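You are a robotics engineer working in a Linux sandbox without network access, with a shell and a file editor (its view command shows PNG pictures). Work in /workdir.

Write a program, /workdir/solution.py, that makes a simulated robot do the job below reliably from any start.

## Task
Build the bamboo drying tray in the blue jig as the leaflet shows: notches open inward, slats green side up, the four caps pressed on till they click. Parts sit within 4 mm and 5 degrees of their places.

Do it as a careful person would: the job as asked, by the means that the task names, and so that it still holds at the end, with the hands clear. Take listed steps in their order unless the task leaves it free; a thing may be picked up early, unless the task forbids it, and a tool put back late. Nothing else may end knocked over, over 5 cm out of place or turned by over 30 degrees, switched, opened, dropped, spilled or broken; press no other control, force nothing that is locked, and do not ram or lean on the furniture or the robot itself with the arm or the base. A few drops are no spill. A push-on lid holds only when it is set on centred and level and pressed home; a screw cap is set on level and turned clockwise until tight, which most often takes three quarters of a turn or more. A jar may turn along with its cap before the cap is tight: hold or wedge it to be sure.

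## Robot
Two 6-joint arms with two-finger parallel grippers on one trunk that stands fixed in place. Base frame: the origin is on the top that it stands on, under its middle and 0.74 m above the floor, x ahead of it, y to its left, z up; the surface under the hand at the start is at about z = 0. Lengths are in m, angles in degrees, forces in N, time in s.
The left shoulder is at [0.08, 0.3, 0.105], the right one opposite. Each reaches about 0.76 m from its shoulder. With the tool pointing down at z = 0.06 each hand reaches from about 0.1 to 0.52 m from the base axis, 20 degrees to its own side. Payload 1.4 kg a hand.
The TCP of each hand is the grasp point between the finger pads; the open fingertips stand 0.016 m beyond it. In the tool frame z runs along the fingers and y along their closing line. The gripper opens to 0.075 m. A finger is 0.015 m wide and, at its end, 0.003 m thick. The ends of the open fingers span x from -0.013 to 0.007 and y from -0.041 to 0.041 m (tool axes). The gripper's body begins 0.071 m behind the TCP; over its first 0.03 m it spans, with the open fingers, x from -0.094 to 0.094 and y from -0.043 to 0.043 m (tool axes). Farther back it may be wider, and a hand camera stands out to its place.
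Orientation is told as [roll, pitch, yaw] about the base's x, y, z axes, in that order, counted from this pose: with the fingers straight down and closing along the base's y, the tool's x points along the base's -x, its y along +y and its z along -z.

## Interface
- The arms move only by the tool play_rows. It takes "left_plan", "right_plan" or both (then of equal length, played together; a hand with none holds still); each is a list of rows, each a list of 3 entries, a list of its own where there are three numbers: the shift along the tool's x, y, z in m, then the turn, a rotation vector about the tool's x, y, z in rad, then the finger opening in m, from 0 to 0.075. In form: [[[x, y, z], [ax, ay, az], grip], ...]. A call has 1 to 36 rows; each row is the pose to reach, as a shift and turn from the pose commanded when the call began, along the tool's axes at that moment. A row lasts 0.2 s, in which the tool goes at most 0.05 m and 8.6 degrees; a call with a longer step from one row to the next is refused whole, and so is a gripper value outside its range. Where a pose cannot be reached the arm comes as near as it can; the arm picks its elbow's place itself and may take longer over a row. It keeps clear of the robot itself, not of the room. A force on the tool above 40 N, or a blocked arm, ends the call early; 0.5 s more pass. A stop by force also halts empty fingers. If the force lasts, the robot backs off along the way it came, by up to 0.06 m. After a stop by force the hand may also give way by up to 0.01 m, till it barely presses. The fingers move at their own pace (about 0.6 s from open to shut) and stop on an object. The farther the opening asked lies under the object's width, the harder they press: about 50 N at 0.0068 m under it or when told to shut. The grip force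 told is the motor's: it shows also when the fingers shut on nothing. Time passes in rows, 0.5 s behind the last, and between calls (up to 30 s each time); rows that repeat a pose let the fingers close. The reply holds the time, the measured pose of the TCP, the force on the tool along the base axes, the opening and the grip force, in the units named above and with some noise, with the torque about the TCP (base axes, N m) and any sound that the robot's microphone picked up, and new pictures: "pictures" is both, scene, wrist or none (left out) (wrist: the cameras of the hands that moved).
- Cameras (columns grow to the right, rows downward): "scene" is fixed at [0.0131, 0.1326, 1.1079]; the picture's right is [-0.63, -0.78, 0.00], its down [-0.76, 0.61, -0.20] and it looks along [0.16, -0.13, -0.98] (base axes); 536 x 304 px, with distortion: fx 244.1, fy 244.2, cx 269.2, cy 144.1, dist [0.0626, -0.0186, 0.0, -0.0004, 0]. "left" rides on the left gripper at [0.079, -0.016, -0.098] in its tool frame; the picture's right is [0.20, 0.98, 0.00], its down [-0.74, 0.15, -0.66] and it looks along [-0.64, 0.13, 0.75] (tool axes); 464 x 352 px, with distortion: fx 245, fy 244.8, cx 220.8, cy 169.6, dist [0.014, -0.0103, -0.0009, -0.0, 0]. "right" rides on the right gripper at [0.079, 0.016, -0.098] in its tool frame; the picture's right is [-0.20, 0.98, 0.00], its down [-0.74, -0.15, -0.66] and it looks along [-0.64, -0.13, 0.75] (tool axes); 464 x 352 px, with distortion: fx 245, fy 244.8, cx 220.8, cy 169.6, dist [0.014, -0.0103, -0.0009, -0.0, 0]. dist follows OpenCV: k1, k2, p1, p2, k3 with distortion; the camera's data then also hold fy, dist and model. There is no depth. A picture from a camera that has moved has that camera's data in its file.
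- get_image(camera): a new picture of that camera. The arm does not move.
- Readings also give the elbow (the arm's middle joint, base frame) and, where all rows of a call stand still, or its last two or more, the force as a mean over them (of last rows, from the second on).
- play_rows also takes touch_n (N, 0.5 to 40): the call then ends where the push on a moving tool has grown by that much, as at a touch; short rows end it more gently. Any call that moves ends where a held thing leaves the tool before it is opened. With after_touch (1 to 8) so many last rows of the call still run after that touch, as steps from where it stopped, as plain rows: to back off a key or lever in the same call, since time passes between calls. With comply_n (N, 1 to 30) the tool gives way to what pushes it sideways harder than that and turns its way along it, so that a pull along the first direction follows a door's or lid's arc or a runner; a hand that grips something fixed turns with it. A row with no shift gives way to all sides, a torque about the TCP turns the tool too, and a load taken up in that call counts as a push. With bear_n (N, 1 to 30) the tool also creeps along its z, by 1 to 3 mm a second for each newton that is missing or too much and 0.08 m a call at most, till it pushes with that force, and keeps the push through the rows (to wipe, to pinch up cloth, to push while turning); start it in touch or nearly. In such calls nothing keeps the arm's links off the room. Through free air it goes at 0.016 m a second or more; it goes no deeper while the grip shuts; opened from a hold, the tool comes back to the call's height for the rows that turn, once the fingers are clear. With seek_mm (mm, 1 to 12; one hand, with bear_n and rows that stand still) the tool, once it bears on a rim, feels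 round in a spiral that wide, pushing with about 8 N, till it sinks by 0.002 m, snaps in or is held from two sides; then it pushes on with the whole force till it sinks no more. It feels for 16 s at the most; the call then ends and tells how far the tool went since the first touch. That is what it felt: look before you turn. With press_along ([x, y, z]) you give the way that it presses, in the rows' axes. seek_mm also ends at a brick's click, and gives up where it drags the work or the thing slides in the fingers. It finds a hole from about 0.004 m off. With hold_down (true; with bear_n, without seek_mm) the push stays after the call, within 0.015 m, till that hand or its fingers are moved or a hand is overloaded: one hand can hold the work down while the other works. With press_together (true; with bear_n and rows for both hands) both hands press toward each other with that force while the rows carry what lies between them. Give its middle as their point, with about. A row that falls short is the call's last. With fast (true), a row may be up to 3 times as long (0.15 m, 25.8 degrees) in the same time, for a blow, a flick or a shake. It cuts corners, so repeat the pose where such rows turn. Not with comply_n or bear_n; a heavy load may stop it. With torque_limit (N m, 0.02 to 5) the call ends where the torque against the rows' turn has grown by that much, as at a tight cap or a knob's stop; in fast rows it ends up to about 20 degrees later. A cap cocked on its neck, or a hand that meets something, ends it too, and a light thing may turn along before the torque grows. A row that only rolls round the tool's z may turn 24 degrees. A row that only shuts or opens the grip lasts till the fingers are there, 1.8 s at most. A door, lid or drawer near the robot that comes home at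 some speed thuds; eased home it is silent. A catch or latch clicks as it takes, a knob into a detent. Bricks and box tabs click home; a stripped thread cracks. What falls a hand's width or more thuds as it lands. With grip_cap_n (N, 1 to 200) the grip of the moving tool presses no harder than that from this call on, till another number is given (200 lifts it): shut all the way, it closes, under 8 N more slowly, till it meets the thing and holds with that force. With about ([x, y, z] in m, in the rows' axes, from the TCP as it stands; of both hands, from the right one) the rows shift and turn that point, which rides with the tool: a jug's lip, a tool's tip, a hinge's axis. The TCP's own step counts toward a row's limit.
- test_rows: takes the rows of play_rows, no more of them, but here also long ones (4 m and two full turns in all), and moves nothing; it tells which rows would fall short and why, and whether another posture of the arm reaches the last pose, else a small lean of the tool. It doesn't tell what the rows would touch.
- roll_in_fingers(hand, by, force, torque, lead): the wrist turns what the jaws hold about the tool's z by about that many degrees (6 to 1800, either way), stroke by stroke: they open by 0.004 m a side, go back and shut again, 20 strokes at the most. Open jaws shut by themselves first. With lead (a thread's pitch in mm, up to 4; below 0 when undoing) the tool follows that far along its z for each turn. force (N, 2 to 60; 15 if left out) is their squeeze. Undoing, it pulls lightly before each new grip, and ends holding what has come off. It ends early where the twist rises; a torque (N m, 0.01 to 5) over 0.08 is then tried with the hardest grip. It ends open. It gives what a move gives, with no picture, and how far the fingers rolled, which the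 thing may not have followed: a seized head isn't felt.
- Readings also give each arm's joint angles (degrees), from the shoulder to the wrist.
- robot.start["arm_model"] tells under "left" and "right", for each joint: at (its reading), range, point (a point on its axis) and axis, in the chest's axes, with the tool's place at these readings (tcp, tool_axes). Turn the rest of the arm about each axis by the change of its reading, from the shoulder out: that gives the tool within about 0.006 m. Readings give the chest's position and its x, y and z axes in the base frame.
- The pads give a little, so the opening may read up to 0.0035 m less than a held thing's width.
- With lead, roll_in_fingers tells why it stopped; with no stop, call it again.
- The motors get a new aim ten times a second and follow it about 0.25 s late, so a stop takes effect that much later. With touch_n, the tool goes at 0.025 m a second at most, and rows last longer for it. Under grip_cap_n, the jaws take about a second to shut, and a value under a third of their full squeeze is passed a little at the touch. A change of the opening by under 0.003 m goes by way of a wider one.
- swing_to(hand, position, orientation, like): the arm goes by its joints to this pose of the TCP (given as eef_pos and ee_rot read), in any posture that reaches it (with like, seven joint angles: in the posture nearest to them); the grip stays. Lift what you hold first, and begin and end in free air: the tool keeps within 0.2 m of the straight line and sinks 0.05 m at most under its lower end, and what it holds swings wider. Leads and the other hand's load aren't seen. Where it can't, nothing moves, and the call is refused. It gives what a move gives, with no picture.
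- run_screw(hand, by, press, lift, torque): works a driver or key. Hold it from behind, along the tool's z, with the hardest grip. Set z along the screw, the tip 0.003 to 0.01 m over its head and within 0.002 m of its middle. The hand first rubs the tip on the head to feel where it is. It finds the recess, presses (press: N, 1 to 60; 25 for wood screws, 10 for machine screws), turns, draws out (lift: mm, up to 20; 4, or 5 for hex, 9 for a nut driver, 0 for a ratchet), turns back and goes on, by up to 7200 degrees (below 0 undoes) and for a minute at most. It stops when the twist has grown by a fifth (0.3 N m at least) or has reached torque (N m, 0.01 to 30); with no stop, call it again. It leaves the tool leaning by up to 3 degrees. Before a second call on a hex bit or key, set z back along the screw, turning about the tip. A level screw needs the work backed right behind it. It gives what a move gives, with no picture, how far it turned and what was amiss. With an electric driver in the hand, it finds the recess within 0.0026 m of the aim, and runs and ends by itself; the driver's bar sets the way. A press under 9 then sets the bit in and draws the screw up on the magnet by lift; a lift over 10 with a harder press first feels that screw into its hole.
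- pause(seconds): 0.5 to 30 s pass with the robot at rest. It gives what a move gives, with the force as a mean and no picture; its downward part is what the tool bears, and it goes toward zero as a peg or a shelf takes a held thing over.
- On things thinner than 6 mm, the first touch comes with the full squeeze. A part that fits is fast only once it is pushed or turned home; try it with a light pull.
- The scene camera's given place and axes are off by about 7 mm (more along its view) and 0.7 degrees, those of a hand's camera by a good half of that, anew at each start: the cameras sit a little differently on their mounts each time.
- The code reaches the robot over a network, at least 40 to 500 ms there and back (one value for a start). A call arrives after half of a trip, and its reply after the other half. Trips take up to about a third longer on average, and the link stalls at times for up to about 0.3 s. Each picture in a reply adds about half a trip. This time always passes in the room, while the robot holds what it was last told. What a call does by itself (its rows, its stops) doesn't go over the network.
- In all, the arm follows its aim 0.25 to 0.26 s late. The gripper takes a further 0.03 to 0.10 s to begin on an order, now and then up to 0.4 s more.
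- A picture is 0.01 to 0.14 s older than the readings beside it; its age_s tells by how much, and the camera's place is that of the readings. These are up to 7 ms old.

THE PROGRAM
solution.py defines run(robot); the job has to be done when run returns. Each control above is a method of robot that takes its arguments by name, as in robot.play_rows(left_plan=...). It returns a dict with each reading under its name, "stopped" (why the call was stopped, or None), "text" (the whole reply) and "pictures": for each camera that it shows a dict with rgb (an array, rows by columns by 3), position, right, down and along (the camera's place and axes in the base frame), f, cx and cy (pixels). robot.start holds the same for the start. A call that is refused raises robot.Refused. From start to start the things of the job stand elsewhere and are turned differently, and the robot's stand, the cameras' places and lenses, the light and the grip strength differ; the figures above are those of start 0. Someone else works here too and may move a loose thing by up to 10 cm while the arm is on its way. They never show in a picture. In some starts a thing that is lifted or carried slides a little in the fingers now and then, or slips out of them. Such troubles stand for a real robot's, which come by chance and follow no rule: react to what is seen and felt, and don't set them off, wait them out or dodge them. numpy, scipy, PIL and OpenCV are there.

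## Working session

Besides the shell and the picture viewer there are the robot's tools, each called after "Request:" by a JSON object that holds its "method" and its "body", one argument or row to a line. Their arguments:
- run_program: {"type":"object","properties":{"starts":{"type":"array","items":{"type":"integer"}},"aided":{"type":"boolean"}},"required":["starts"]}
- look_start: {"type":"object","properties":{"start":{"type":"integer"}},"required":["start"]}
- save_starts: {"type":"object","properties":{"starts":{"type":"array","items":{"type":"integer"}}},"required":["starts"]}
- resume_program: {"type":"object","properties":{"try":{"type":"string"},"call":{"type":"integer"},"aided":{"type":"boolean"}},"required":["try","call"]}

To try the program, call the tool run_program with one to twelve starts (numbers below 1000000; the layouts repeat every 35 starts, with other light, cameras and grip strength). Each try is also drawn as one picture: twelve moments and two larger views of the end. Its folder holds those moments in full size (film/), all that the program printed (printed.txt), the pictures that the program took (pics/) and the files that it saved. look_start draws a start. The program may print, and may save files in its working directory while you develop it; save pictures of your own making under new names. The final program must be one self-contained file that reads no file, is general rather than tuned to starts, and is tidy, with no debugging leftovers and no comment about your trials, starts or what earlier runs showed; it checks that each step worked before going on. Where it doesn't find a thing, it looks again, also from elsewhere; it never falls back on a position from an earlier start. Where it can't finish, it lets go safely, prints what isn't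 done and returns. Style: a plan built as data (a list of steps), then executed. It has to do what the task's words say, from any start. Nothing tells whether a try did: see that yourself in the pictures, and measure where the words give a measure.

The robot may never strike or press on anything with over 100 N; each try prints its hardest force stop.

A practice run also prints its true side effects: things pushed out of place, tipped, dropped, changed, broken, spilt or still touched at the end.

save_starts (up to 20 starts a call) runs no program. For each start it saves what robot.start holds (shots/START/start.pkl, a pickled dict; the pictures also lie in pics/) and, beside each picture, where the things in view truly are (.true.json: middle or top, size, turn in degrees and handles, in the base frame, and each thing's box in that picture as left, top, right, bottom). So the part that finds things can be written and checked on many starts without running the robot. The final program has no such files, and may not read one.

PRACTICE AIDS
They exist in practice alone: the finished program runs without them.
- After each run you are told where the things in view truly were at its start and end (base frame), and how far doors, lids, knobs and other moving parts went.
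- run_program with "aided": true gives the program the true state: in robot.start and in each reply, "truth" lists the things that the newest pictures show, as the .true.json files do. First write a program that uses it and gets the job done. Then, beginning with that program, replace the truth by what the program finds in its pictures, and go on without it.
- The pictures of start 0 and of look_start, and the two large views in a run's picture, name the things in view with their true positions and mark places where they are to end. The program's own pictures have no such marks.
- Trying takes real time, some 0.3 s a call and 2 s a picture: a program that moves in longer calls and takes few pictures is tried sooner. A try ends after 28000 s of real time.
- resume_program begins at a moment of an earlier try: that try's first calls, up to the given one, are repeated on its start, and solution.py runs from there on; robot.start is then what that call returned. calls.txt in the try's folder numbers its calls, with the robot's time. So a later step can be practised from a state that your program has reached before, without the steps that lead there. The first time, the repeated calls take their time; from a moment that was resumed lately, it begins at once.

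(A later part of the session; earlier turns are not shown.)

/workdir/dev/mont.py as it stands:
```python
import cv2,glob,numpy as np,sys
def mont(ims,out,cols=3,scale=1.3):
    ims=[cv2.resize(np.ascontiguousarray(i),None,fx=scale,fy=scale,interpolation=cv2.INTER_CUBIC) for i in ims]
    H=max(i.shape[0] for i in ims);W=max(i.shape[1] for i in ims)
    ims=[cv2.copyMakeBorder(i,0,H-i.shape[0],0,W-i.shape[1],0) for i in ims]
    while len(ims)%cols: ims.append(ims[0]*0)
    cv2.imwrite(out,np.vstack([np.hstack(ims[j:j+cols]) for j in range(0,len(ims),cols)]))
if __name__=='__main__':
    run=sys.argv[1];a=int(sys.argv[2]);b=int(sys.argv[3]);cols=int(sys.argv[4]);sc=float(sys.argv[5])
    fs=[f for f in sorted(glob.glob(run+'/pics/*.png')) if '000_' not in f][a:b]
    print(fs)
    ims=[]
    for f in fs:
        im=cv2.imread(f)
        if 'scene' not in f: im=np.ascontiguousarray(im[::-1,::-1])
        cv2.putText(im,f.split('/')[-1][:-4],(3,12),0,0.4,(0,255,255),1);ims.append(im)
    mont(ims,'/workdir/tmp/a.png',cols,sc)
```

```bash
cd /workdir; sed -n '/STEP 20/,$p' runs/013_start1/log.txt | grep -v "trial\|settle\|STOP" | cut -c1-170 | head -130; cat dev/at.py dev/pics.py dev/show.py; ls -la runs/01[456]*/ | head -60
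```

```text
 438   2242  3483| STEP 20 fit the cap at x = +0.072, y = +0.132 of the jig
 438   2242  3485| fit the cap at x = +0.072, y = +0.132 of the jig: fit right cost 0.2 form 0 tilt 28 at -0.004 opening 0.031 from [ 0.236 -0.333  0.   ]
 440   2259  3501|    look 0.85 [0.83] 39 shows 0.98
 441   2264  3508|    look 0.87 [0.85] 46 shows 0.94
 442   2269  3512|   at grasp [-0.6 -0.5  2.8 -0.1 -0.2  0.1]
 443   2272  3514|   at grasp again [-0.  -0.8  0.4 -0.  -0.5  0. ]
 444   2274  3517|   width 0.0166
 445   2276  3522|    look 0.80 [0.71] 31 shows 0.15
 445   2276  3522|    in hand [-0.4 -0.3 -0.2 -0.   0.   0. ]
 446   2285  3538|    look 0.86 [0.73] 31 shows 0.08
 446   2285  3538|    in hand [ 0.2 -0.  -0.1  0.   0.1 -0. ]
 447   2290  3550|    look 0.86 [0.73] 31 shows 0.09
 447   2290  3550|    in hand [ 0.1 -0.  -0.1  0.   0.1 -0. ]
 447   2290  3550|   miss [[-0.8, -0.8, -1.9], [-0.8, -0.8, -1.9]]
 448   2295  3559|   miss [[0.0, 0.7, 3.2], [0.0, 0.7, 3.2]]
 449   2299  3574|    look 0.85 [0.71] 30 shows 0.09
 449   2299  3574|    in hand [ 0.   0.  -0.1  0.   0.1 -0. ]
 449   2299  3574|   down 2.5 [[0.4, 0.3, 2.7], [0.4, 0.3, 2.7]]
heard: snap
 451   2304  3591|   bear 7 [-0.5  1.2  1.6] [ 67.8 129.6  77.1] True
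 453   2308  3598| STEP 21 fit the cap at x = +0.072, y = -0.132 of the jig
 453   2308  3602| fit the cap at x = +0.072, y = -0.132 of the jig: fit right cost 0.1 form 0 tilt 28 at -0.004 opening 0.031 from [ 0.258 -0.169 -0.   ]
 454   2317  3611|    look 0.87 [0.85] 45 shows 0.93
 455   2322  3617|    look 0.86 [0.86] 47 shows 0.86
 456   2328  3622|   at grasp [ 1.1 -0.4  2.9  0.  -0.4 -0.1]
 457   2330  3626|   at grasp again [ 0.4 -0.1  0.8  0.2 -0.2 -0. ]
 458   2332  3628|   width 0.0168
 459   2335  3633|    look 0.81 [0.71] 35 shows 0.30
 459   2335  3633|    in hand [-0.6 -0.2 -0.3 -0.   0.1  0. ]
 460   2341  3643|    look 0.85 [0.79] 33 shows 0.28
 460   2341  3643|    in hand [-0.1 -0.  -0.  -0.  -0.   0. ]
 461   2346  3652|    look 0.85 [0.76] 32 shows 0.30
 461   2346  3652|    in hand [-0. -0. -0. -0.  0.  0.]
 461   2346  3652|   miss [[-0.0, -0.4, 1.6], [-0.0, -0.4, 1.6]]
 462   2350  3664|    look 0.83 [0.75] 31 shows 0.30
 462   2350  3664|    in hand [ 0.1 -0.  -0.1 -0.   0.   0. ]
 462   2350  3664|   down 2.5 [[0.2, 0.1, 3.7], [0.2, 0.1, 3.7]]
heard: snap
 464   2356  3680|   bear 7 [0.7 0.3 1.1] [  71.1 -131.9   77.7] True
 466   2360  3686| STEP 22 fit the cap at x = -0.072, y = +0.132 of the jig
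 466   2360  3688| fit the cap at x = -0.072, y = +0.132 of the jig: fit right cost 1.7 form 0 tilt 36 at -0.005 opening 0.031 from [ 0.341 -0.3    0.   ]
 467   2368  3697|    look 0.88 [0.84] 47 shows 0.98
 468   2373  3704|    look 0.84 [0.82] 38 shows 0.89
 469   2378  3708|   at grasp [ 0.7 -0.1  3.8 -0.  -0.2  0.1]
 470   2381  3711|   at grasp again [ 1.6 -0.2 -2.8 -0.1 -0.3  0.1]
 471   2383  3713|   width 0.0165
 472   2385  3718|    look 0.82 [0.66] 27 shows 0.06
 472   2385  3718|    in hand [ 0.1 -0.1 -0.  -0.   0.   0. ]
 474   2395  3738|    look 0.85 [0.6, 0.71, 0.7, 0.78, 0.71, 0.76, 0.57, 0.7] 23 shows 0.33
 474   2395  3738|    in hand [-0.8 -0.2  4.6 -0.  13.   0. ]
 474   2395  3738| PRINT While trying to fit the cap at x = -0.072, y = +0.132 of the jig: the cap does not sit in the fingers as it was taken
 476   2406  3757|    look 0.78 [0.77] 13 shows 0.83
 476   2406  3757|    in hand [-0.2 -0.1  0.5 -0.  -0.8  0. ]
 477   2411  3767|    look 0.68 [0.81] 14 shows 0.87
 477   2411  3767|    in hand [ 0.1 -0.  -0.  -0.  -0.3  0. ]
 477   2411  3767|   laid [[1.1, 2.7, 0.5], [1.1, 2.7, 0.5]]
 479   2416  3774|    look 0.74 [0.86] 47 shows 0.99
 479   2416  3775| fit the cap at x = -0.072, y = +0.132 of the jig: fit left cost 0.0 form 0 tilt 20 at 0.001 opening 0.031 from [-0.148  0.088  0.   ]
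 481   2432  3792|    look 0.94 [0.85] 38 shows 0.98
 482   2437  3797|    look 0.90 [0.83] 42 shows 0.93
 483   2442  3802|   at grasp [-0.3 -0.7  2.  -0.4 -0.3  0.1]
 484   2445  3804|   at grasp again [-0.  -0.8 -0.5 -0.3 -0.1 -0. ]
 485   2447  3807|   width 0.0168
 486   2450  3812|    look 0.75 [0.79] 27 shows 0.08
 486   2450  3812|    in hand [-0.5  0.1 -0.3  0.1  0.  -0. ]
 487   2454  3824|    look 0.87 [0.54, 0.45, 0.6, 0.47, 0.56, 0.48, 0.61, 0.33] 27 shows 0.01
 487   2454  3824|    in hand [ 0.1  0.  -0.   0.   0.1 -0. ]
 488   2461  3837|    look 0.86 [0.51, 0.3, 0.41, 0.22, 0.42, 0.3, 0.54, 0.39] 27 shows 0.01
 488   2461  3837|    in hand [ 0.1 -0.  -0.1 -0.   0.1  0. ]
 488   2461  3837|   miss [[0.1, 1.6, -0.8], [0.1, 1.6, -0.8]]
 489   2467  3845|   miss [[-0.8, -0.1, -0.4], [-0.8, -0.1, -0.4]]
 490   2471  3851|   miss [[-0.4, -0.5, 1.0], [-0.4, -0.5, 1.0]]
 491   2475  3864|    look 0.84 [0.5, 0.47, 0.43, 0.35, 0.45, 0.34, 0.52, 0.3] 25 shows 0.01
 491   2475  3864|    in hand [ 0.1 -0.  -0.1 -0.   0.1  0. ]
 491   2475  3864|   down 2.5 [[0.8, 0.1, 4.7], [0.8, 0.1, 4.7]]
heard: snap
 493   2482  3883|   bear 7 [0.9 0.6 2.3] [-70.9 133.5  76.6] True
 495   2486  3890| STEP 23 fit the cap at x = -0.072, y = -0.132 of the jig
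 495   2486  3892| fit the cap at x = -0.072, y = -0.132 of the jig: fit right cost 3.3 form 0 tilt 42 at -0.006 opening 0.031 from [ 0.366 -0.228 -0.   ]
 497   2501  3909|    look 0.86 [0.82] 39 shows 0.97
 498   2506  3917|    look 0.87 [0.83] 48 shows 0.90
 499   2511  3922|   at grasp [ 0.8 -0.  -0.6 -0.1 -0.  -0.1]
 500   2513  3925|   width 0.0167
 501   2516  3930|    look 0.74 [0.69] 27 shows 0.04
 501   2516  3930|    in hand [-0.3 -0.  -0.1 -0.   0.   0. ]
 502   2523  3948|    look 0.85 [0.61, 0.61, 0.51, 0.73, 0.69, 0.76, 0.62, 0.67] 21 shows 0.39
 502   2523  3948|    in hand [ 0.4 -0.   2.6  0.  15.5  0. ]
 502   2523  3948| PRINT While trying to fit the cap at x = -0.072, y = -0.132 of the jig: the cap does not sit in the fingers as it was taken
 505   2541  3982|    look 0.72 [0.66] 18 shows 0.83
 505   2541  3982|    in hand [ 0.2 -0.  -0.6 -0.  -2.1  0. ]
 506   2546  3993|    look 0.76 [0.6, 0.67, 0.72, 0.81, 0.82, 0.73, 0.72, 0.6] 23 shows 0.83
 506   2546  3993|    in hand [ -0.6  -0.1  -1.3  -0.  -14.3   0. ]
 506   2546  3993|   laid [[3.8, 0.6, 1.2], [3.8, 0.6, 1.2]]
 508   2552  4002|    look 0.76 [0.83] 47 shows 0.79
 508   2552  4003| fit the cap at x = -0.072, y = -0.132 of the jig: fit right cost 0.0 form 0 tilt 20 at -0.003 opening 0.031 from [-0.061 -0.214  0.   ]
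 509   2558  4010|    look 0.76 [0.8] 37 shows 0.99
 510   2564  4017|    look 0.76 [0.8] 39 shows 0.99
 511   2569  4022|   at grasp [-0.3  0.7  0.   0.1 -0.1  0.2]
 512   2570  4025|   width 0.0167
 513   2573  4031|    look 0.78 [0.82] 32 shows 0.78
 513   2573  4031|    in hand [-0.8 -0.2 -0.5 -0.   0.  -0. ]
 515   2583  4050|    look 0.84 [0.64, 0.48, 0.56, 0.58, 0.59, 0.64, 0.65, 0.54] 29 shows 0.65
 515   2583  4050|    in hand [ 0.2 -0.  -0.1  0.   0.1 -0. ]
 516   2590  4060|    look 0.84 [0.66] 26 shows 0.57
 516   2590  4060|    in hand [ 0.1  0.  -0.1 -0.   0.   0. ]
 516   2590  4060|   miss [[-1.4, 0.5, -0.5], [-1.4, 0.5, -0.5]]
 517   2594  4066|   miss [[-0.7, -0.3, -0.6], [-0.7, -0.3, -0.6]]
 518   2598  4077|    look 0.83 [0.63, 0.59, 0.57, 0.58, 0.66, 0.56, 0.56, 0.47] 28 shows 0.69
 518   2598  4077|    in hand [ 0.1 -0.  -0.1  0.   0.1 -0. ]
 518   2598  4077|   down 2.5 [[0.2, -0.1, 3.7], [0.2, -0.1, 3.7]]
heard: snap
 520   2605  4098|   bear 7 [0.5 0.1 1.1] [ -72.5 -132.2   75.6] True
 523   2613  4109| END
"""at(run,N): the job as it stood at the look after call N (replayed from the last checkpoint with the run's own core)"""
import sys,glob,pickle,importlib.util,os
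os.environ['OPENBLAS_NUM_THREADS']='1'
import numpy as np
class End(BaseException): pass
class Refused(Exception): pass
def calls(run):
    l=open(f'/workdir/runs/{run}/log.txt').readline();n=int(l.split()[0]) if 'resumed' in l else 0
    f=open(f'/workdir/runs/{run}/log.pkl','rb')
    while True:
        try: name,k,r=pickle.load(f)
        except EOFError: return
        if r is not None: yield n,name,k,r;n+=1
class R:
    Refused=Refused
    def __init__(s,run,n0,stop):
        s.it=calls(run);s.n=n0;s.stop=stop
        for n,_,_,r in s.it:
            if n==0 or not hasattr(s,'start'): s.start=r
            if n>=n0: break
    def __getattr__(s,name):
        if name.startswith('_') or name=='start': raise AttributeError(name)
        def f(**k):
            if s.n>=s.stop: raise End
            s.n,nm,k0,r=next(s.it)
            assert nm==name,(s.n,nm,name)
            return r
        return f
def core_of(run):
    sp=importlib.util.spec_from_file_location('core',f'/workdir/runs/{run}/core_used.py');C=importlib.util.module_from_spec(sp);sys.modules['core']=C;sp.loader.exec_module(C);return C
def at(run,N,C=None,method='look',verbose=False):
    C=C or core_of(run);C.log=print if verbose else lambda *a:None
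    cks=[(int(os.path.basename(f).split('_')[2][4:]),f) for f in glob.glob(f'/workdir/runs/{run}/ckpt_*')]
    n0,fn=max([c for c in cks if c[0]<N or c[0]==0],default=(0,None));r=R(run,n0,N+(method!='look')*999)
    class U(pickle.Unpickler):
        def persistent_load(s,i): return r if i=='R' else C.FORMS[i[0]][i[1]]
    got=[];cls=C.Eyes if hasattr(C.Eyes,method) else C.Job;orig=getattr(cls,method)
    def look(self,*a,**k):
        if r.n>=N: got.append((a,k));raise End
        return orig(self,*a,**k)
    setattr(cls,method,look)
    try:
        job=U(open(fn,'rb')).load();job.run(C.make_plan()[int(os.path.basename(fn).split('_')[1]):])
    except End: pass
    setattr(cls,method,orig)
    return C,job,got[0] if got else None
"""pics.py RUN cols scale x0 y0 x1 y1 call... : wrist pictures (upright) of these calls (a-b ranges allowed)"""
import sys,pickle,numpy as np,cv2
from mont import mont
run=sys.argv[1];cols=int(sys.argv[2]);sc=float(sys.argv[3]);x0,y0,x1,y1=map(int,sys.argv[4:8]);want=set()
for a in sys.argv[8:]:
    a=a.split('-');want|=set(range(int(a[0]),int(a[-1])+1))
f=open(f'/workdir/runs/{run}/log.pkl','rb');ims=[]
import re
n=int(open(f'/workdir/runs/{run}/log.txt').readline().split()[0]) if 'resumed' in open(f'/workdir/runs/{run}/log.txt').readline() else 0
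while n<=max(want):
    try: name,k,r=pickle.load(f)
    except EOFError: break
    if r is None: continue
    if n in want:
        for c,p in (r.get('pictures') or {}).items():
            im=np.asarray(p['rgb'])[:,:,::-1]
            if c!='scene': im=im[::-1,::-1][y0:y1,x0:x1]
            im=cv2.resize(np.ascontiguousarray(im),None,fx=sc,fy=sc,interpolation=cv2.INTER_CUBIC)
            cv2.putText(im,f'{n} {c}',(3,14),0,0.5,(0,255,255),1);ims.append(im)
    n+=1
mont(ims,'/workdir/tmp/a.png',cols,1)
import cv2,numpy as np
from mont import mont
def draw(pic,scale=2,text='',flip=True):
    import core as C
    im=cv2.resize(np.ascontiguousarray(pic.image[:,:,::-1].clip(0,255).astype(np.uint8)),None,fx=scale,fy=scale,interpolation=cv2.INTER_CUBIC)
    if hasattr(pic,'edges'):
        E=pic.edges;moved,_=E.measure(pic.bodies);w=E.match(moved,np.full(len(moved),.7))[1]
        T=np.array([T for _,T in pic.bodies])[E.body];u=(pic.pixels(pic.local(C.apply(T,E.point[:,None])[:,0]))+.5)*scale-.5
        for a,o in zip(u,w): cv2.circle(im,tuple(np.round(a*4).astype(int)),3,(0,255,0) if o>.5 else (0,0,255),-1,cv2.LINE_AA,2)
    if flip: im=np.ascontiguousarray(im[::-1,::-1])
    cv2.putText(im,text,(4,20),0,.6,(0,255,255),1,cv2.LINE_AA)
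    return im
runs/014_start5/:
total 2252
drwxr-xr-x  2 agent agent    4096 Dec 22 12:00 .
drwxr-xr-x 34 agent agent    4096 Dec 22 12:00 ..
-rw-r--r--  1 agent agent    6928 Jan  1  1970 calls.txt
-rw-r--r--  1 agent agent  104313 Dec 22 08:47 core_used.py
-rw-r--r--  1 agent agent 1667304 Jan  1  1970 film.png
-rw-r--r--  1 agent agent  496469 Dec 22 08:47 log.pkl
-rw-r--r--  1 agent agent     366 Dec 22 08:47 log.txt
-rw-r--r--  1 agent agent     355 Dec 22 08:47 printed.txt
-rw-r--r--  1 agent agent     145 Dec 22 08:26 solution.py

runs/015_start5/:
total 15168
drwxr-xr-x  2 agent agent    4096 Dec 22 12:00 .
drwxr-xr-x 34 agent agent    4096 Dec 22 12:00 ..
-rw-r--r--  1 agent agent    7643 Jan  1  1970 calls.txt
-rw-r--r--  1 agent agent 6746881 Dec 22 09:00 ckpt_20_call316_t1475.2.pkl
-rw-r--r--  1 agent agent  104313 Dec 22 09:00 core_used.py
-rw-r--r--  1 agent agent 1120231 Jan  1  1970 film.png
-rw-r--r--  1 agent agent 7519746 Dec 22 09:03 log.pkl
-rw-r--r--  1 agent agent    7348 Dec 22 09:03 log.txt
-rw-r--r--  1 agent agent     760 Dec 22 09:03 printed.txt
-rw-r--r--  1 agent agent     145 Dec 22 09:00 solution.py

runs/016_start5/:
total 11760
drwxr-xr-x  2 agent agent    4096 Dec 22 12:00 .
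drwxr-xr-x 34 agent agent    4096 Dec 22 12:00 ..
-rw-r--r--  1 agent agent    9230 Jan  1  1970 calls.txt
-rw-r--r--  1 agent agent 6746881 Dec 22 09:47 ckpt_20_call316_t1475.2.pkl
-rw-r--r--  1 agent agent  104313 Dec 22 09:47 core_used.py
-rw-r--r--  1 agent agent 1212002 Jan  1  1970 film.png
-rw-r--r--  1 agent agent 3913331 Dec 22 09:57 log.pkl
-rw-r--r--  1 agent agent   25417 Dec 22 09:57 log.txt
-rw-r--r--  1 agent agent     241 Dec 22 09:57 printed.txt
-rw-r--r--  1 agent agent     145 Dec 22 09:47 solution.py
```

```bash
cd /workdir/dev; grep -v "settle" ../runs/015_start5/log.txt | cut -c1-150 | head -24; python3 pics.py 015_start5 3 2.5 110 50 330 230 317-330
```

```text
 316   1475     0| resumed /workdir/runs/013_start5/ckpt_20_call316_t1488.6.pkl
 316   1475     0| STEP 20 fit the cap at x = +0.072, y = +0.132 of the jig
 316   1475     2| fit the cap at x = +0.072, y = +0.132 of the jig: fit left cost 0.0 form 0 tilt 20 at -0.002 opening 0.031 from [0.194 0.16  0.   ]
 317   1486    15|    look 0.86 [0.81] 37 shows 0.99
 318   1491    21|    look 0.77 [0.74] 38 shows 0.94
 319   1496    25|   at grasp [ 0.4 -0.4  1.2 -0.3 -0.2 -0.1]
 320   1498    27|   width 0.0167
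 321   1501    31|    look 0.74 [0.65] 28 shows 0.09
 321   1501    31|    in hand [-0.3  0.1 -0.2  0.   0.1 -0. ]
 322   1505    40|    look 0.84 [0.61, 0.53, 0.62, 0.51, 0.69, 0.62, 0.7, 0.44] 28 shows 0.01
 322   1505    40|    in hand [-0.   0.  -0.1 -0.   0.   0. ]
 323   1512    51|    look 0.79 [0.58, 0.6, 0.63, 0.63, 0.68, 0.55, 0.62, 0.51] 29 shows 0.09
 323   1512    51|    in hand [  1.    0.4   2.9   0.1 -18.5   0. ]
 323   1512    51| PRINT While trying to fit the cap at x = +0.072, y = +0.132 of the jig: the cap does not sit in the fingers as it was taken
 325   1523    68|    look 0.76 [0.69] 28 shows 0.46
 325   1523    68|    in hand [-0.4  0.1  0.   0.1 -0.2  0. ]
 326   1528    77|    look 0.75 [0.64, 0.6, 0.59, 0.59, 0.61, 0.55, 0.67, 0.61] 21 shows 0.71
 326   1528    77|    in hand [-0.2  0.   0.2 -0.   0.3 -0. ]
 326   1528    77|   laid [[1.6, -0.3, -0.4], [1.6, -0.3, -0.4]]
 328   1534    85|    look 0.80 [0.39, 0.71] 24 shows 0.99
 328   1534    86| fit the cap at x = +0.072, y = +0.132 of the jig: fit left cost 0.0 form 0 tilt 20 at -0.003 opening 0.031 from [0.059 0.197 0.   ]
 329   1541    92|    look 0.78 [0.75] 38 shows 0.99
 330   1546    97|    look 0.75 [0.77] 40 shows 0.99
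 331   1551   101|   at grasp [ 1.1 -1.   1.1 -0.1 -0.2 -0.1]
```

View /workdir/tmp/a.png

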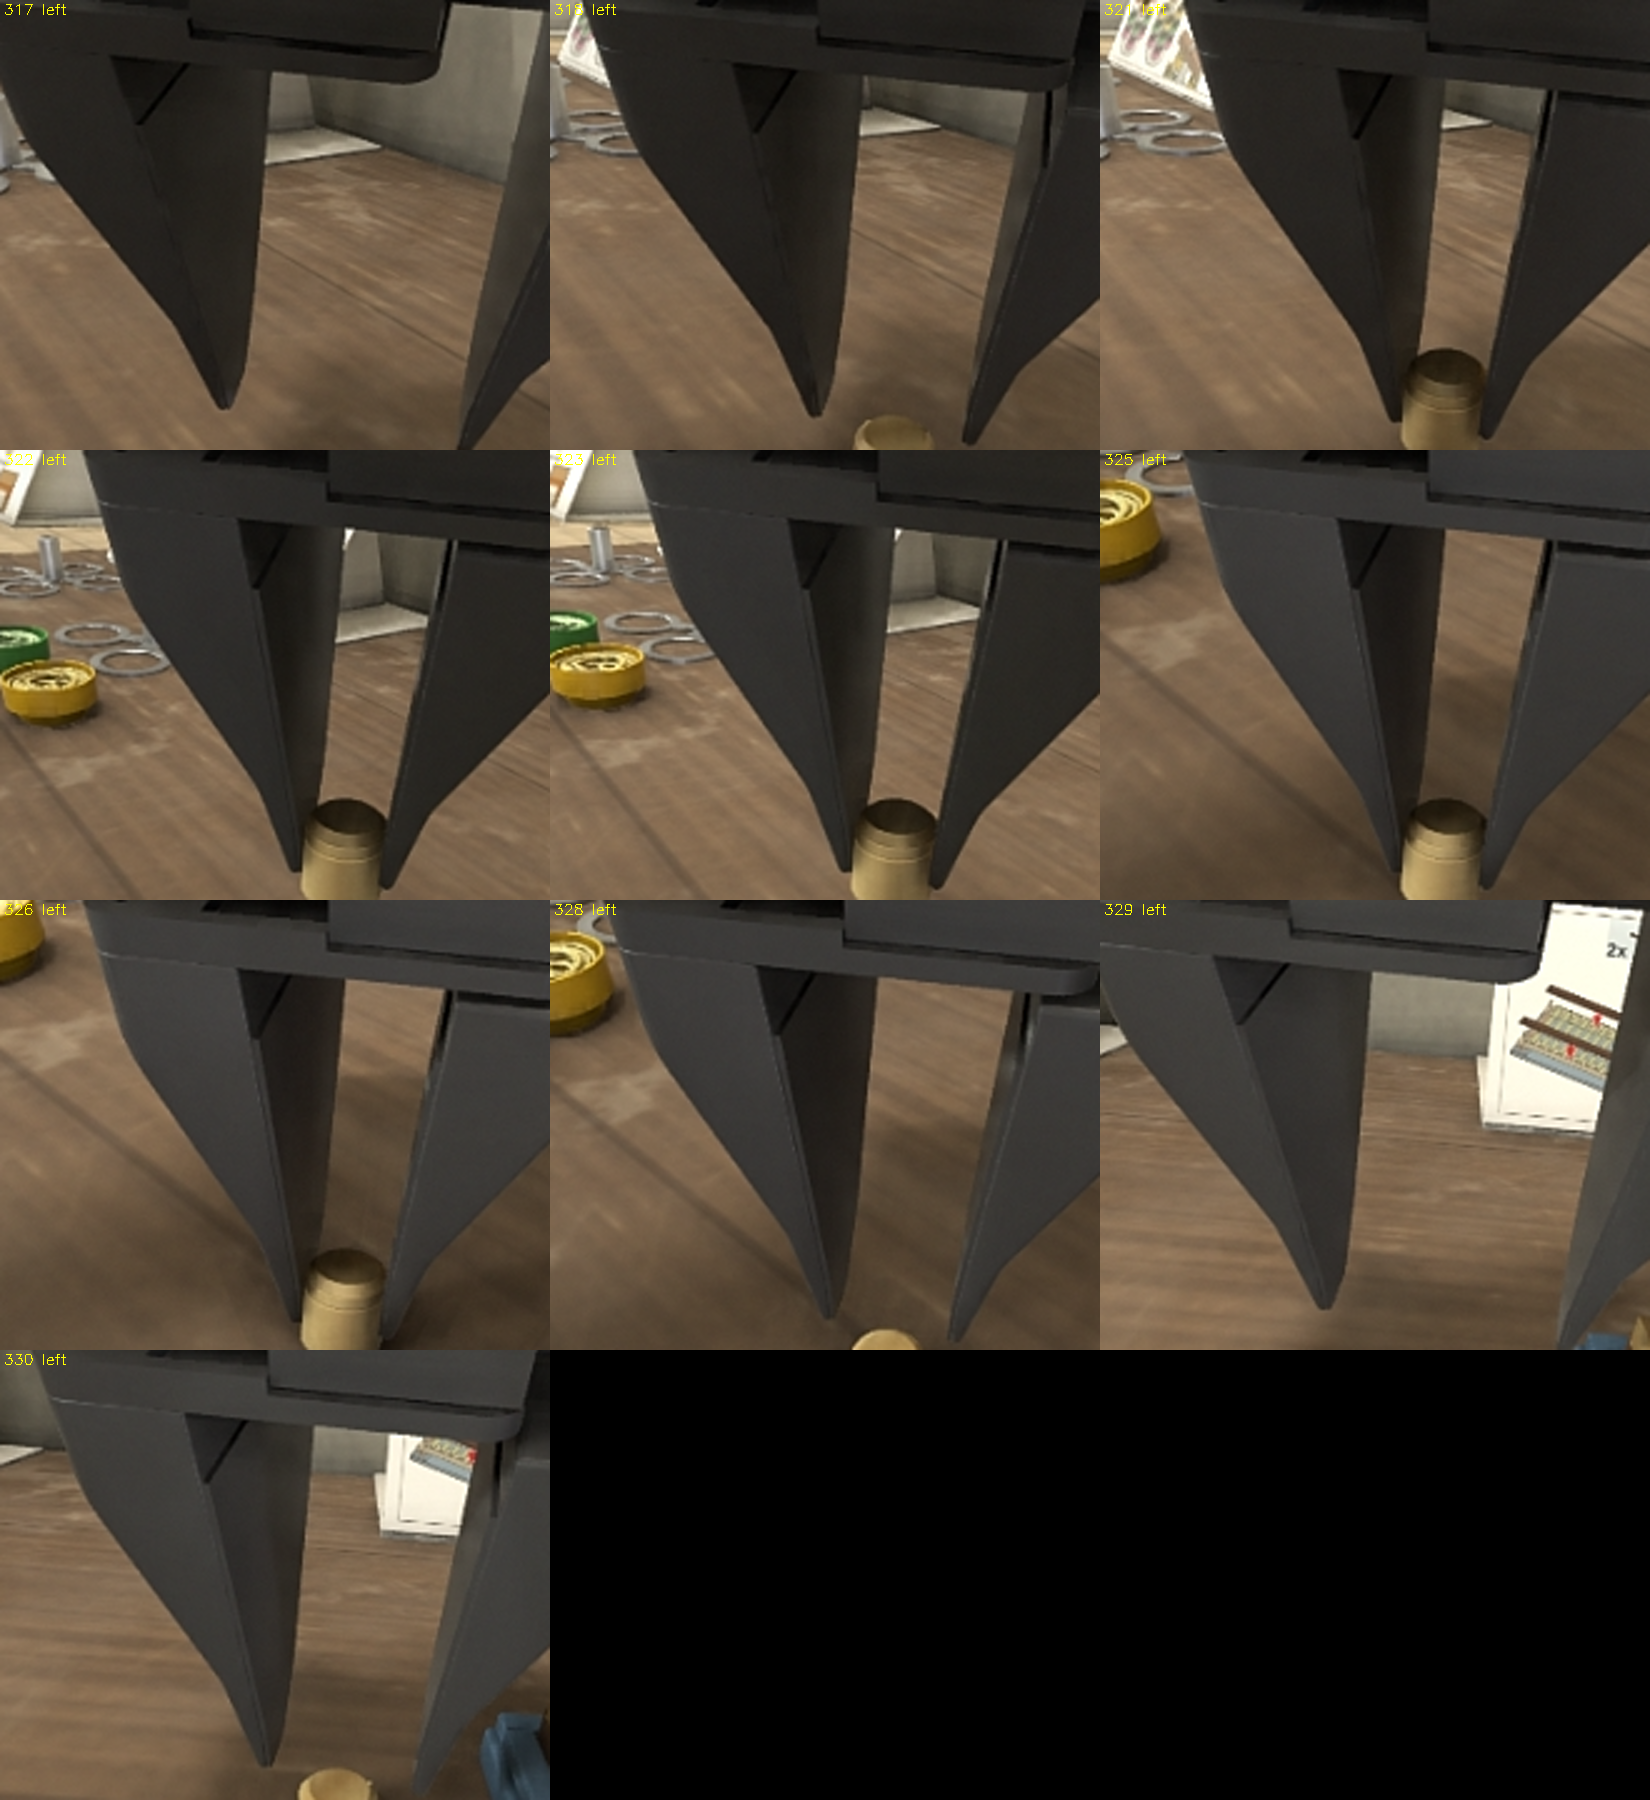

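```bash
cd /workdir; sed -n '/STEP 23/,$p' runs/013_start10/log.txt | grep -v "trial\|settle" | cut -c1-170 | head -50; echo; sed -n '/STEP 23/,$p' runs/013_start13/log.txt | grep -v "trial\|settle" | cut -c1-170 | head -40
```

```text
 427   2044  3159| STEP 23 fit the cap at x = -0.072, y = -0.132 of the jig
 427   2044  3161| fit the cap at x = -0.072, y = -0.132 of the jig: lay right cost 3.4 form 0 tilt 47 at -0.006 opening 0.031 from [ 0.372 -0.299 -0.   ]
 429   2056  3174|    look 0.85 [0.62, 0.81] 47 shows 0.98
 429   2056  3174| PRINT While trying to fit the cap at x = -0.072, y = -0.132 of the jig: the cap lies otherwise than it did
 429   2056  3177| fit the cap at x = -0.072, y = -0.132 of the jig: lay right cost 4.3 form 0 tilt 47 at -0.006 opening 0.031 from [ 0.379 -0.302 -0.   ]
 430   2063  3184|    look 0.90 [0.86] 47 shows 0.99
 431   2067  3190|    look 0.87 [0.5, 0.83] 45 shows 0.83
 431   2067  3190| PRINT While trying to fit the cap at x = -0.072, y = -0.132 of the jig: the cap lies otherwise than it did
 431   2067  3193| fit the cap at x = -0.072, y = -0.132 of the jig: lay right cost 5.5 form 0 tilt 47 at -0.006 opening 0.031 from [ 0.385 -0.304 -0.   ]
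 432   2074  3201|    look 0.67 [0.51, 0.64] 46 shows 0.92
 432   2074  3201| PRINT While trying to fit the cap at x = -0.072, y = -0.132 of the jig: the cap lies otherwise than it did
 432   2074  3203| fit the cap at x = -0.072, y = -0.132 of the jig: lay right cost 7.4 form 0 tilt 51 at -0.006 opening 0.031 from [ 0.393 -0.305 -0.   ]
 433   2081  3210|    look 0.78 [0.75] 47 shows 0.21
 434   2085  3217|    look 0.89 [0.57, 0.84] 39 shows 0.18
 434   2085  3217| PRINT While trying to fit the cap at x = -0.072, y = -0.132 of the jig: the cap lies otherwise than it did
 434   2085  3222| fit the cap at x = -0.072, y = -0.132 of the jig: lay right cost 4.3 form 0 tilt 47 at -0.006 opening 0.031 from [ 0.379 -0.303 -0.   ]
 435   2093  3230|    look 0.87 [0.84] 47 shows 0.99
 436   2096  3235|    STOP stopped in row 14 (right hand): the force on the tool passed its limit at 40 N (the readings are from after the stop); the commanded pose is no
stops so far: 1, the hardest at 40 N
stopped in row 14 (right hand): the force on the tool passed its limit at 40 N (the readings are from after the stop); the commanded pose is now the measured one
 437   2097  3236| PRINT While trying to fit the cap at x = -0.072, y = -0.132 of the jig: the right arm was stopped: stopped in row 14 (right hand): the force on the too
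 437   2097  3242| fit the cap at x = -0.072, y = -0.132 of the jig: lay right cost 4.4 form 0 tilt 47 at -0.006 opening 0.031 from [ 0.38  -0.303  0.   ]
 438   2104  3251|    look 0.88 [0.84] 46 shows 0.99
 439   2109  3256|    look 0.84 [0.81] 47 shows 0.78
 440   2114  3261|   at grasp [ 1.2 -1.4  4.6 -0.3 -0.4 -0. ]
 441   2116  3263|   at grasp again [ 2.5  0.2 -3.9 -0.2 -0.5 -0.1]
 442   2118  3265|   width 0.0165
 443   2121  3271|    STOP stopped in row 9 (right hand): the force on the tool passed its limit at 40 N (the readings are from after the stop); the commanded pose is now
stops so far: 2, the hardest at 40 N
stopped in row 9 (right hand): the force on the tool passed its limit at 40 N (the readings are from after the stop); the commanded pose is now the measured one
 444   2122  3273| PRINT While trying to fit the cap at x = -0.072, y = -0.132 of the jig: the right arm was stopped: stopped in row 9 (right hand): the force on the tool
 446   2134  3298|    look 0.85 [0.0, 0.0, 0.67, 0.78, 0.71, 0.71, 0.51, 0.44] 21 shows 0.50
 446   2134  3298|    in hand [ 0.4 -0.3  4.3 -0.   8.7  0. ]
 447   2140  3311|    look 0.74 [0.68] 21 shows 0.61
 447   2140  3311|    in hand [-0.4 -0.2  0.6 -0.   1.2  0. ]
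 447   2140  3311|   laid [[1.0, -0.9, 2.2], [1.0, -0.9, 2.2]]
 449   2145  3317|    look 0.81 [0.77] 39 shows 0.91
 449   2145  3318| fit the cap at x = -0.072, y = -0.132 of the jig: fit right cost 0.0 form 0 tilt 20 at -0.002 opening 0.031 from [ 0.25  -0.247 -0.   ]
 450   2153  3326|    look 0.76 [0.57, 0.72] 32 shows 0.99
 450   2153  3326| PRINT While trying to fit the cap at x = -0.072, y = -0.132 of the jig: the cap lies otherwise than it did
 450   2153  3327| fit the cap at x = -0.072, y = -0.132 of the jig: fit right cost 0.0 form 0 tilt 20 at -0.002 opening 0.031 from [ 0.255 -0.246 -0.   ]
 451   2159  3332|    look 0.76 [0.72] 38 shows 0.99
 452   2163  3338|    look 0.72 [0.68] 36 shows 0.99
 453   2168  3342|   at grasp [-0.7  0.2 -1.8 -0.1  0.1  0.1]
 454   2170  3344|   width 0.0167
 455   2172  3351|    look 0.65 [0.61, 0.52, 0.44, 0.61, 0.6, 0.49, 0.54, 0.49] 26 shows 0.02
 455   2172  3351|    in hand [ 0.1 -0.1 -0.2  0.   0.1 -0. ]
 456   2181  3366|    look 0.76 [0.58, 0.35, 0.36, 0.44, 0.52, 0.51, 0.49, 0.47] 25 shows 0.50
 456   2181  3366|    in hand [ 0.2 -0.  -0.3  0.   0.2 -0. ]
 457   2187  3378|    look 0.73 [0.6, 0.38, 0.45, 0.37, 0.55, 0.6, 0.51, 0.46] 20 shows 0.62

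 433   1967  3045| STEP 23 fit the cap at x = -0.072, y = -0.132 of the jig
 433   1967  3046| fit the cap at x = -0.072, y = -0.132 of the jig: fit right cost 2.3 form 0 tilt 36 at -0.005 opening 0.031 from [ 0.363 -0.289 -0.   ]
 435   1978  3058|    look 0.86 [0.58, 0.82] 42 shows 0.92
 435   1978  3058| PRINT While trying to fit the cap at x = -0.072, y = -0.132 of the jig: the cap lies otherwise than it did
 435   1978  3059| fit the cap at x = -0.072, y = -0.132 of the jig: fit right cost 3.2 form 0 tilt 42 at -0.006 opening 0.031 from [ 0.372 -0.289 -0.   ]
 436   1984  3066|    look 0.51 [0.49, 0.43] 47 shows 0.01
 437   1989  3072|    look 0.88 [0.84] 47 shows 0.90
 437   1989  3072| PRINT While trying to fit the cap at x = -0.072, y = -0.132 of the jig: the cap lies otherwise than it did
 437   1989  3073| fit the cap at x = -0.072, y = -0.132 of the jig: fit right cost 2.5 form 0 tilt 36 at -0.005 opening 0.031 from [ 0.367 -0.289 -0.   ]
 438   1995  3081|    look 0.88 [0.84] 45 shows 0.92
 439   2000  3086|    look 0.85 [0.59, 0.81] 45 shows 0.93
 439   2000  3086| PRINT While trying to fit the cap at x = -0.072, y = -0.132 of the jig: the cap lies otherwise than it did
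 439   2000  3087| fit the cap at x = -0.072, y = -0.132 of the jig: fit right cost 3.2 form 0 tilt 42 at -0.006 opening 0.031 from [ 0.373 -0.289 -0.   ]
 440   2005  3094|    look 0.89 [0.85] 50 shows 0.97
 440   2005  3094| PRINT While trying to fit the cap at x = -0.072, y = -0.132 of the jig: the cap lies otherwise than it did
 440   2005  3095| fit the cap at x = -0.072, y = -0.132 of the jig: fit right cost 2.7 form 0 tilt 36 at -0.005 opening 0.031 from [ 0.368 -0.29  -0.   ]
 441   2011  3101|    look 0.85 [0.82] 42 shows 0.96
 442   2016  3107|    look 0.87 [0.62, 0.84] 44 shows 0.88
 442   2016  3107| PRINT While trying to fit the cap at x = -0.072, y = -0.132 of the jig: the cap lies otherwise than it did
 442   2016  3109| fit the cap at x = -0.072, y = -0.132 of the jig: fit right cost 3.2 form 0 tilt 42 at -0.006 opening 0.031 from [ 0.377 -0.289  0.   ]
 443   2022  3115|    look 0.88 [0.85] 48 shows 0.98
 443   2022  3115| PRINT While trying to fit the cap at x = -0.072, y = -0.132 of the jig: the cap lies otherwise than it did
 443   2022  3116| fit the cap at x = -0.072, y = -0.132 of the jig: fit right cost 3.2 form 0 tilt 42 at -0.006 opening 0.031 from [ 0.369 -0.288  0.   ]
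 444   2026  3122|    look 0.88 [0.84] 48 shows 0.98
 445   2031  3128|    look 0.88 [0.84] 48 shows 0.90
 446   2036  3133|   at grasp [-0.9  0.6 -1.7 -0.   0.3  0.1]
 447   2038  3136|   width 0.0164
 448   2040  3142|    look 0.85 [0.59, 0.63, 0.66, 0.0, 0.59, 0.78, 0.6, 0.69] 23 shows 0.42
 448   2040  3142|    in hand [ 1.2 -0.2  1.7 -0.  13.7  0. ]
 448   2040  3142| PRINT While trying to fit the cap at x = -0.072, y = -0.132 of the jig: the cap does not sit in the fingers as it was taken
 450   2051  3164|    look 0.87 [0.79] 21 shows 0.01
 450   2051  3164|    in hand [ 0.2 -0.  -0.1 -0.  -0.   0. ]
 451   2056  3173|    look 0.88 [0.81] 21 shows 0.13
 451   2056  3173|    in hand [ 0.  -0.1  0.  -0.  -0.5  0. ]
 451   2056  3173|   laid [[0.5, -0.3, 4.8], [0.5, -0.3, 4.8]]
 453   2061  3180|    look 0.72 [0.56, 0.69] 46 shows 0.88
 453   2061  3181| fit the cap at x = -0.072, y = -0.132 of the jig: fit right cost 0.0 form 0 tilt 20 at -0.002 opening 0.031 from [ 0.271 -0.276  0.   ]
 454   2068  3189|    look 0.63 [0.39, 0.6] 37 shows 0.92
 454   2068  3189| PRINT While trying to fit the cap at x = -0.072, y = -0.132 of the jig: the cap lies otherwise than it did
 454   2068  3190| fit the cap at x = -0.072, y = -0.132 of the jig: fit right cost 0.0 form 0 tilt 20 at -0.002 opening 0.031 from [ 0.279 -0.272  0.   ]
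```

```bash
cd /workdir; for s in 1 3 5 10 13 20 25 31; do echo == $s; sed '/STEP 20/,$d' runs/013_start$s/log.txt | grep "PRINT" | sed 's/While trying to //; s/ of the jig//' | cut -c1-170; done
```

```text
== 1
 220   1064  1669| PRINT fit the slat at x = +0.000, y = +0.027: the slat lies otherwise than it did
 259   1273  1979| PRINT fit the slat at x = +0.000, y = +0.027: the slat does not go in
 325   1611  2484| PRINT fit the slat at x = +0.000, y = +0.108: the slat lies otherwise than it did
 327   1623  2501| PRINT fit the slat at x = +0.000, y = +0.108: the slat lies otherwise than it did
 328   1629  2511| PRINT fit the slat at x = +0.000, y = +0.108: the slat is not where it was
 370   1856  2897| PRINT fit the slat at x = +0.000, y = +0.108: the slat does not go in
== 3
== 5
== 10
 158    757  1333| PRINT fit the slat at x = +0.000, y = -0.081: the slat does not go in
 249   1199  1884| PRINT fit the slat at x = +0.000, y = +0.054: the slat lies otherwise than it did
 275   1311  2039| PRINT fit the slat at x = +0.000, y = +0.081: the slat did not come between the fingers
== 13
 263   1196  1846| PRINT fit the slat at x = +0.000, y = +0.108: the left arm was stopped: stopped in row 10 (left hand): the force on the tool passed its limit at 40 N (
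 270   1223  1870| PRINT fit the slat at x = +0.000, y = +0.108: the slat did not come between the fingers
 283   1296  1955| PRINT fit the slat at x = +0.000, y = +0.108: the slat did not come between the fingers
== 20
 129    649  1114| PRINT fit the slat at x = +0.000, y = -0.108: the slat does not go in
== 25
 122    615  1083| PRINT fit the slat at x = +0.000, y = -0.108: the slat lies otherwise than it did
 137    693  1218| PRINT fit the slat at x = +0.000, y = -0.108: the slat does not sit in the fingers as it was taken
 176    870  1526| PRINT fit the slat at x = +0.000, y = -0.108: something is in the way of the slat
 179    888  1562| PRINT fit the slat at x = +0.000, y = -0.108: something is in the way of the slat
 214   1069  1818| PRINT fit the slat at x = +0.000, y = -0.108: something is in the way of the slat
 217   1087  1849| PRINT fit the slat at x = +0.000, y = -0.108: something is in the way of the slat
 223   1119  1898| PRINT fit the slat at x = +0.000, y = -0.108: the slat lies otherwise than it did
 230   1141  1929| PRINT fit the slat at x = +0.000, y = -0.108: the right arm was stopped: stopped in row 11 (right hand): the held thing left the tool; the commanded po
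 231   1143  1930| PRINT fit the slat at x = +0.000, y = -0.108: the slat has slipped out of the fingers
 399   1879  2985| PRINT fit the slat at x = +0.000, y = +0.108: the left arm was stopped: out of reach
== 31
  93    447   811| PRINT fit the rail at x = -0.072, y = +0.000: the rail does not sit in the fingers as it was taken
 188    858  1477| PRINT fit the slat at x = +0.000, y = +0.027: the slat is not where it was
 267   1223  1894| PRINT fit the slat at x = +0.000, y = +0.081: the slat does not sit in the fingers as it was taken
```

```bash
cd /workdir; sed -n '/STEP 7/,/STEP 8/p' runs/013_start25/log.txt | grep -v "trial\|settle\|in hand\|  miss" | sed 's/While trying to //; s/ of the jig//' | cut -c1-150 | head -110
```

```text
 119    595  1051| STEP 7 fit the slat at x = +0.000, y = -0.108
 119    595  1058| fit the slat at x = +0.000, y = -0.108: fit right cost 2.9 form 0 tilt 36 at -0.010 opening 0.026 from [0.066 0.303 0.   ]
 122    615  1083|    look 0.75 [0.16, 0.6] 295 shows 0.59
 122    615  1083| PRINT fit the slat at x = +0.000, y = -0.108: the slat lies otherwise than it did
 122    615  1088| fit the slat at x = +0.000, y = -0.108: fit right cost 2.9 form 0 tilt 36 at -0.010 opening 0.026 from [0.083 0.301 0.   ]
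 123    625  1099|    look 0.75 [0.56, 0.56] 283 shows 0.60
 124    631  1108|    look 0.69 [0.52, 0.48] 292 shows 0.55
 125    635  1112|   at grasp [ 0.8  1.9 -0.1  0.5  0.   0. ]
 126    636  1115|   width 0.0119
 127    639  1122|    look 0.72 [0.59, 0.6, 0.27, 0.6, 0.21, 0.32, 0.16, 0.25] 202 shows 0.32
 128    649  1136|    look 0.70 [0.65] 201 shows 0.49
 129    653  1142|    look 0.72 [0.71] 197 shows 0.53
 133    670  1172|    look 0.76 [0.14, 0.74, 0.66, 0.69, 0.06, 0.19, 0.04, 0.22] 190 shows 0.31
 133    670  1172|   down -2 [[3.0, -0.3, 7.9], [2.9, 0.8, 3.3]]
 134    677  1184|    look 0.69 [0.71] 189 shows 0.52
 136    686  1207|    look 0.71 [0.14, 0.81, 0.04, 0.69, 0.06, 0.19, 0.07, 0.26] 192 shows 0.45
 136    686  1207|   down -2 [[-3.8, 0.2, 8.1], [-3.8, 0.6, 5.9]]
 137    693  1218|    look 0.71 [0.75] 199 shows 0.53
 137    693  1218| PRINT fit the slat at x = +0.000, y = -0.108: the slat does not sit in the fingers as it was taken
 139    701  1233|    look 0.75 [0.79] 209 shows 0.77
 140    706  1242|    look 0.71 [0.81] 207 shows 0.76
 140    706  1242|   laid [[1.0, 1.3, 0.2], [1.0, 1.4, -0.2]]
 142    710  1248|    look 0.77 [0.82] 277 shows 0.74
 142    710  1249| fit the slat at x = +0.000, y = -0.108: fit right cost 0.0 form 0 tilt 20 at -0.026 opening 0.026 from [ 0.027 -0.212 -0.   ]
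 143    715  1256|    look 0.78 [0.78] 290 shows 0.72
 144    720  1261|    look 0.78 [0.73] 289 shows 0.73
 145    724  1265|   at grasp [ 2.1 -0.6  0.8 -0.  -0.3 -0.1]
 146    726  1267|   width 0.0117
 147    728  1272|    look 0.79 [0.78] 206 shows 0.82
 148    732  1279|    look 0.74 [0.66] 198 shows 0.76
 149    737  1288|    look 0.74 [0.67] 197 shows 0.75
 151    746  1310|    look 0.75 [0.62, 0.7, 0.63, 0.69, 0.04, 0.54, 0.04, 0.26] 203 shows 0.62
 151    746  1310|   down -2 [[4.2, 1.1, 6.2], [4.2, 2.0, 7.8]]
 152    753  1322|    look 0.75 [0.66] 204 shows 0.74
 155    766  1350|    look 0.75 [0.61, 0.69, 0.62, 0.68, 0.02, 0.55, 0.07, 0.21] 191 shows 0.67
 155    766  1350|   down -2 [[6.4, 0.4, 6.2], [6.3, 0.8, 9.1]]
 156    773  1365|    look 0.75 [0.72] 187 shows 0.72
 159    787  1390|    look 0.75 [0.7] 190 shows 0.73
 159    787  1390|   down -2 [[5.9, 1.5, 6.8], [5.9, 2.7, 9.3]]
 160    792  1399|    look 0.74 [0.7] 189 shows 0.73
 164    810  1430|    look 0.75 [0.71] 183 shows 0.72
 164    810  1430|   down -2 [[7.1, 0.8, 6.8], [7.0, 1.0, 10.5]]
 165    814  1439|    look 0.75 [0.73] 178 shows 0.73
 167    825  1458|    look 0.74 [0.69] 183 shows 0.72
 167    825  1458|   down -2 [[7.0, 1.6, 6.8], [6.9, 2.3, 10.7]]
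 168    830  1466|    look 0.74 [0.7] 183 shows 0.73
 173    852  1497|    look 0.75 [0.74] 170 shows 0.70
 173    852  1497|   down -2 [[10.1, 1.1, 6.7], [10.1, 1.1, 10.6]]
 175    862  1514|    look 0.67 [0.61, 0.64, 0.64, 0.66, 0.39, 0.53, 0.03, 0.14] 181 shows 0.64
 176    870  1526|    look 0.66 [0.26, 0.64, 0.52, 0.64, 0.06, 0.57, 0.06, 0.14] 159 shows 0.52
 176    870  1526|   laid [[2.6, -1.0, 12.0], [5.0, -2.0, -3.9]]
 176    870  1526| PRINT fit the slat at x = +0.000, y = -0.108: something is in the way of the slat
 178    880  1547|    look 0.65 [0.61, 0.6, 0.62, 0.62, 0.04, 0.22, 0.04, 0.04] 160 shows 0.71
 179    888  1562|    look 0.60 [0.09, 0.63, 0.04, 0.62, 0.04, 0.38, 0.06, 0.0] 137 shows 0.76
 179    888  1562|   laid [[1.2, 1.3, 12.2], [3.5, 0.6, -0.7]]
 179    888  1562| PRINT fit the slat at x = +0.000, y = -0.108: something is in the way of the slat
 181    899  1578|    look 0.58 [0.56, 0.56, 0.57, 0.57, 0.04, 0.02, 0.04, 0.03] 135 shows 0.63
 182    907  1590|    look 0.56 [0.06, 0.49, 0.04, 0.5, 0.05, 0.33, 0.06, 0.04] 94 shows 0.69
 182    907  1590|   laid [[3.6, 1.9, 11.8], [5.2, 1.0, -4.1]]
 184    914  1600|    look 0.61 [0.27, 0.52] 202 shows 0.77
 184    914  1601| fit the slat at x = +0.000, y = -0.108: fit right cost 0.0 form 0 tilt 20 at -0.026 opening 0.026 from [-0.001 -0.023  0.015]
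 185    920  1605|    look 0.69 [0.71] 165 shows 0.72
 186    925  1611|    look 0.71 [0.55, 0.59] 264 shows 0.74
 187    929  1614|   at grasp [-0.5  0.5  1.9  0.2 -0.   0.3]
 188    931  1616|   width 0.0119
 189    933  1620|    look 0.73 [0.69] 205 shows 0.85
 190    940  1630|    look 0.73 [0.59, 0.61, 0.53, 0.61, 0.46, 0.41, 0.05, 0.24] 205 shows 0.61
 191    946  1639|    look 0.73 [0.59, 0.59, 0.53, 0.59, 0.54, 0.42, 0.05, 0.21] 203 shows 0.64
 193    957  1655|    look 0.74 [0.59, 0.65, 0.61, 0.67, 0.03, 0.56, 0.06, 0.29] 199 shows 0.62
 193    957  1655|   down -2 [[4.5, 0.0, 6.0], [4.5, 0.9, 7.8]]
 194    964  1666|    look 0.74 [0.64, 0.68, 0.69, 0.7, 0.4, 0.6, 0.04, 0.31] 191 shows 0.62
 197    979  1685|    look 0.75 [0.61, 0.7, 0.68, 0.71, 0.03, 0.52, 0.08, 0.26] 193 shows 0.61
 197    979  1685|   down -2 [[5.5, 0.7, 6.1], [5.5, 1.7, 8.3]]
 198    985  1697|    look 0.75 [0.62, 0.7, 0.66, 0.73, 0.57, 0.57, 0.04, 0.21] 186 shows 0.69
 200    997  1710|    look 0.75 [0.68] 183 shows 0.73
 200    997  1710|   down -2 [[7.5, 0.7, 7.4], [7.5, 1.4, 10.8]]
 201   1002  1716|    look 0.75 [0.7] 183 shows 0.73
 204   1016  1735|    look 0.74 [0.66] 177 shows 0.72
 204   1016  1735|   down -2 [[6.1, 0.4, 6.1], [6.1, 1.3, 8.1]]
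 205   1021  1742|    look 0.73 [0.69] 176 shows 0.71
 207   1031  1761|    look 0.74 [0.65, 0.76, 0.7, 0.78, 0.56, 0.56, 0.09, 0.16] 157 shows 0.63
 207   1031  1761|   down -2 [[8.0, 1.0, 7.6], [7.9, 1.3, 2.8]]
 208   1038  1771|    look 0.74 [0.72] 168 shows 0.76
 211   1053  1790|    look 0.70 [0.67] 158 shows 0.68
 211   1053  1790|   down -2 [[9.2, -0.3, 7.5], [9.1, -0.8, 11.3]]
 213   1062  1807|    look 0.65 [0.6, 0.63, 0.64, 0.63, 0.04, 0.3, 0.05, 0.06] 164 shows 0.77
 214   1069  1818|    look 0.61 [0.11, 0.6, 0.04, 0.58, 0.05, 0.58, 0.08, 0.0] 134 shows 0.79
 214   1069  1818|   laid [[1.6, 1.9, 11.7], [3.4, 0.9, -4.8]]
 214   1069  1818| PRINT fit the slat at x = +0.000, y = -0.108: something is in the way of the slat
 216   1080  1837|    look 0.58 [0.54, 0.54, 0.55, 0.56, 0.04, 0.06, 0.04, 0.02] 127 shows 0.61
 217   1087  1849|    look 0.54 [0.06, 0.49, 0.04, 0.5, 0.05, 0.33, 0.04, 0.01] 94 shows 0.69
 217   1087  1849|   laid [[0.9, 2.3, 11.7], [2.2, 1.3, -4.8]]
 217   1087  1849| PRINT fit the slat at x = +0.000, y = -0.108: something is in the way of the slat
 219   1097  1865|    look 0.57 [0.51, 0.5, 0.48, 0.4, 0.02, 0.02, 0.03, 0.04] 89 shows 0.57
 220   1105  1879|    look 0.57 [0.06, 0.3, 0.04, 0.28, 0.06, 0.19, 0.05, 0.12] 42 shows 0.57
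 220   1105  1879|   laid [[2.6, 1.9, 6.4], [3.4, 1.8, 7.2]]
 222   1113  1891|    look 0.57 [0.11, 0.57] 147 shows 0.65
 222   1113  1891| fit the slat at x = +0.000, y = -0.108: fit right cost 0.0 form 0 tilt 20 at -0.026 opening 0.026 from [-0.004 -0.021  0.015]
 223   1119  1898|    look 0.73 [0.58, 0.74] 288 shows 0.71
 223   1119  1898| PRINT fit the slat at x = +0.000, y = -0.108: the slat lies otherwise than it did
 223   1119  1899| fit the slat at x = +0.000, y = -0.108: fit right cost 0.0 form 0 tilt 20 at -0.026 opening 0.026 from [-0.004 -0.031  0.021]
 224   1123  1904|    look 0.73 [0.66] 203 shows 0.73
 225   1128  1912|    look 0.73 [0.63, 0.59] 222 shows 0.74
 226   1134  1917|   at grasp [-0.3  1.4 -0.8  0.  -0.1  0.2]
 227   1135  1919|   width 0.0119
 228   1138  1923|    look 0.71 [0.68] 199 shows 0.84
 229   1140  1928|    STOP stopped in row 11 (right hand): the held thing left the tool; the commanded pose is now the measured one  : [[1.0, 0.0, 0.0
stopped in row 11 (right hand): the held thing left the tool; the commanded pose is now the measured one
 230   1141  1929| PRINT fit the slat at x = +0.000, y = -0.108: the right arm was stopped: stopped in row 11 (right hand): the held thing left the to
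 231   1143  1930| PRINT fit the slat at x = +0.000, y = -0.108: the slat has slipped out of the fingers
```

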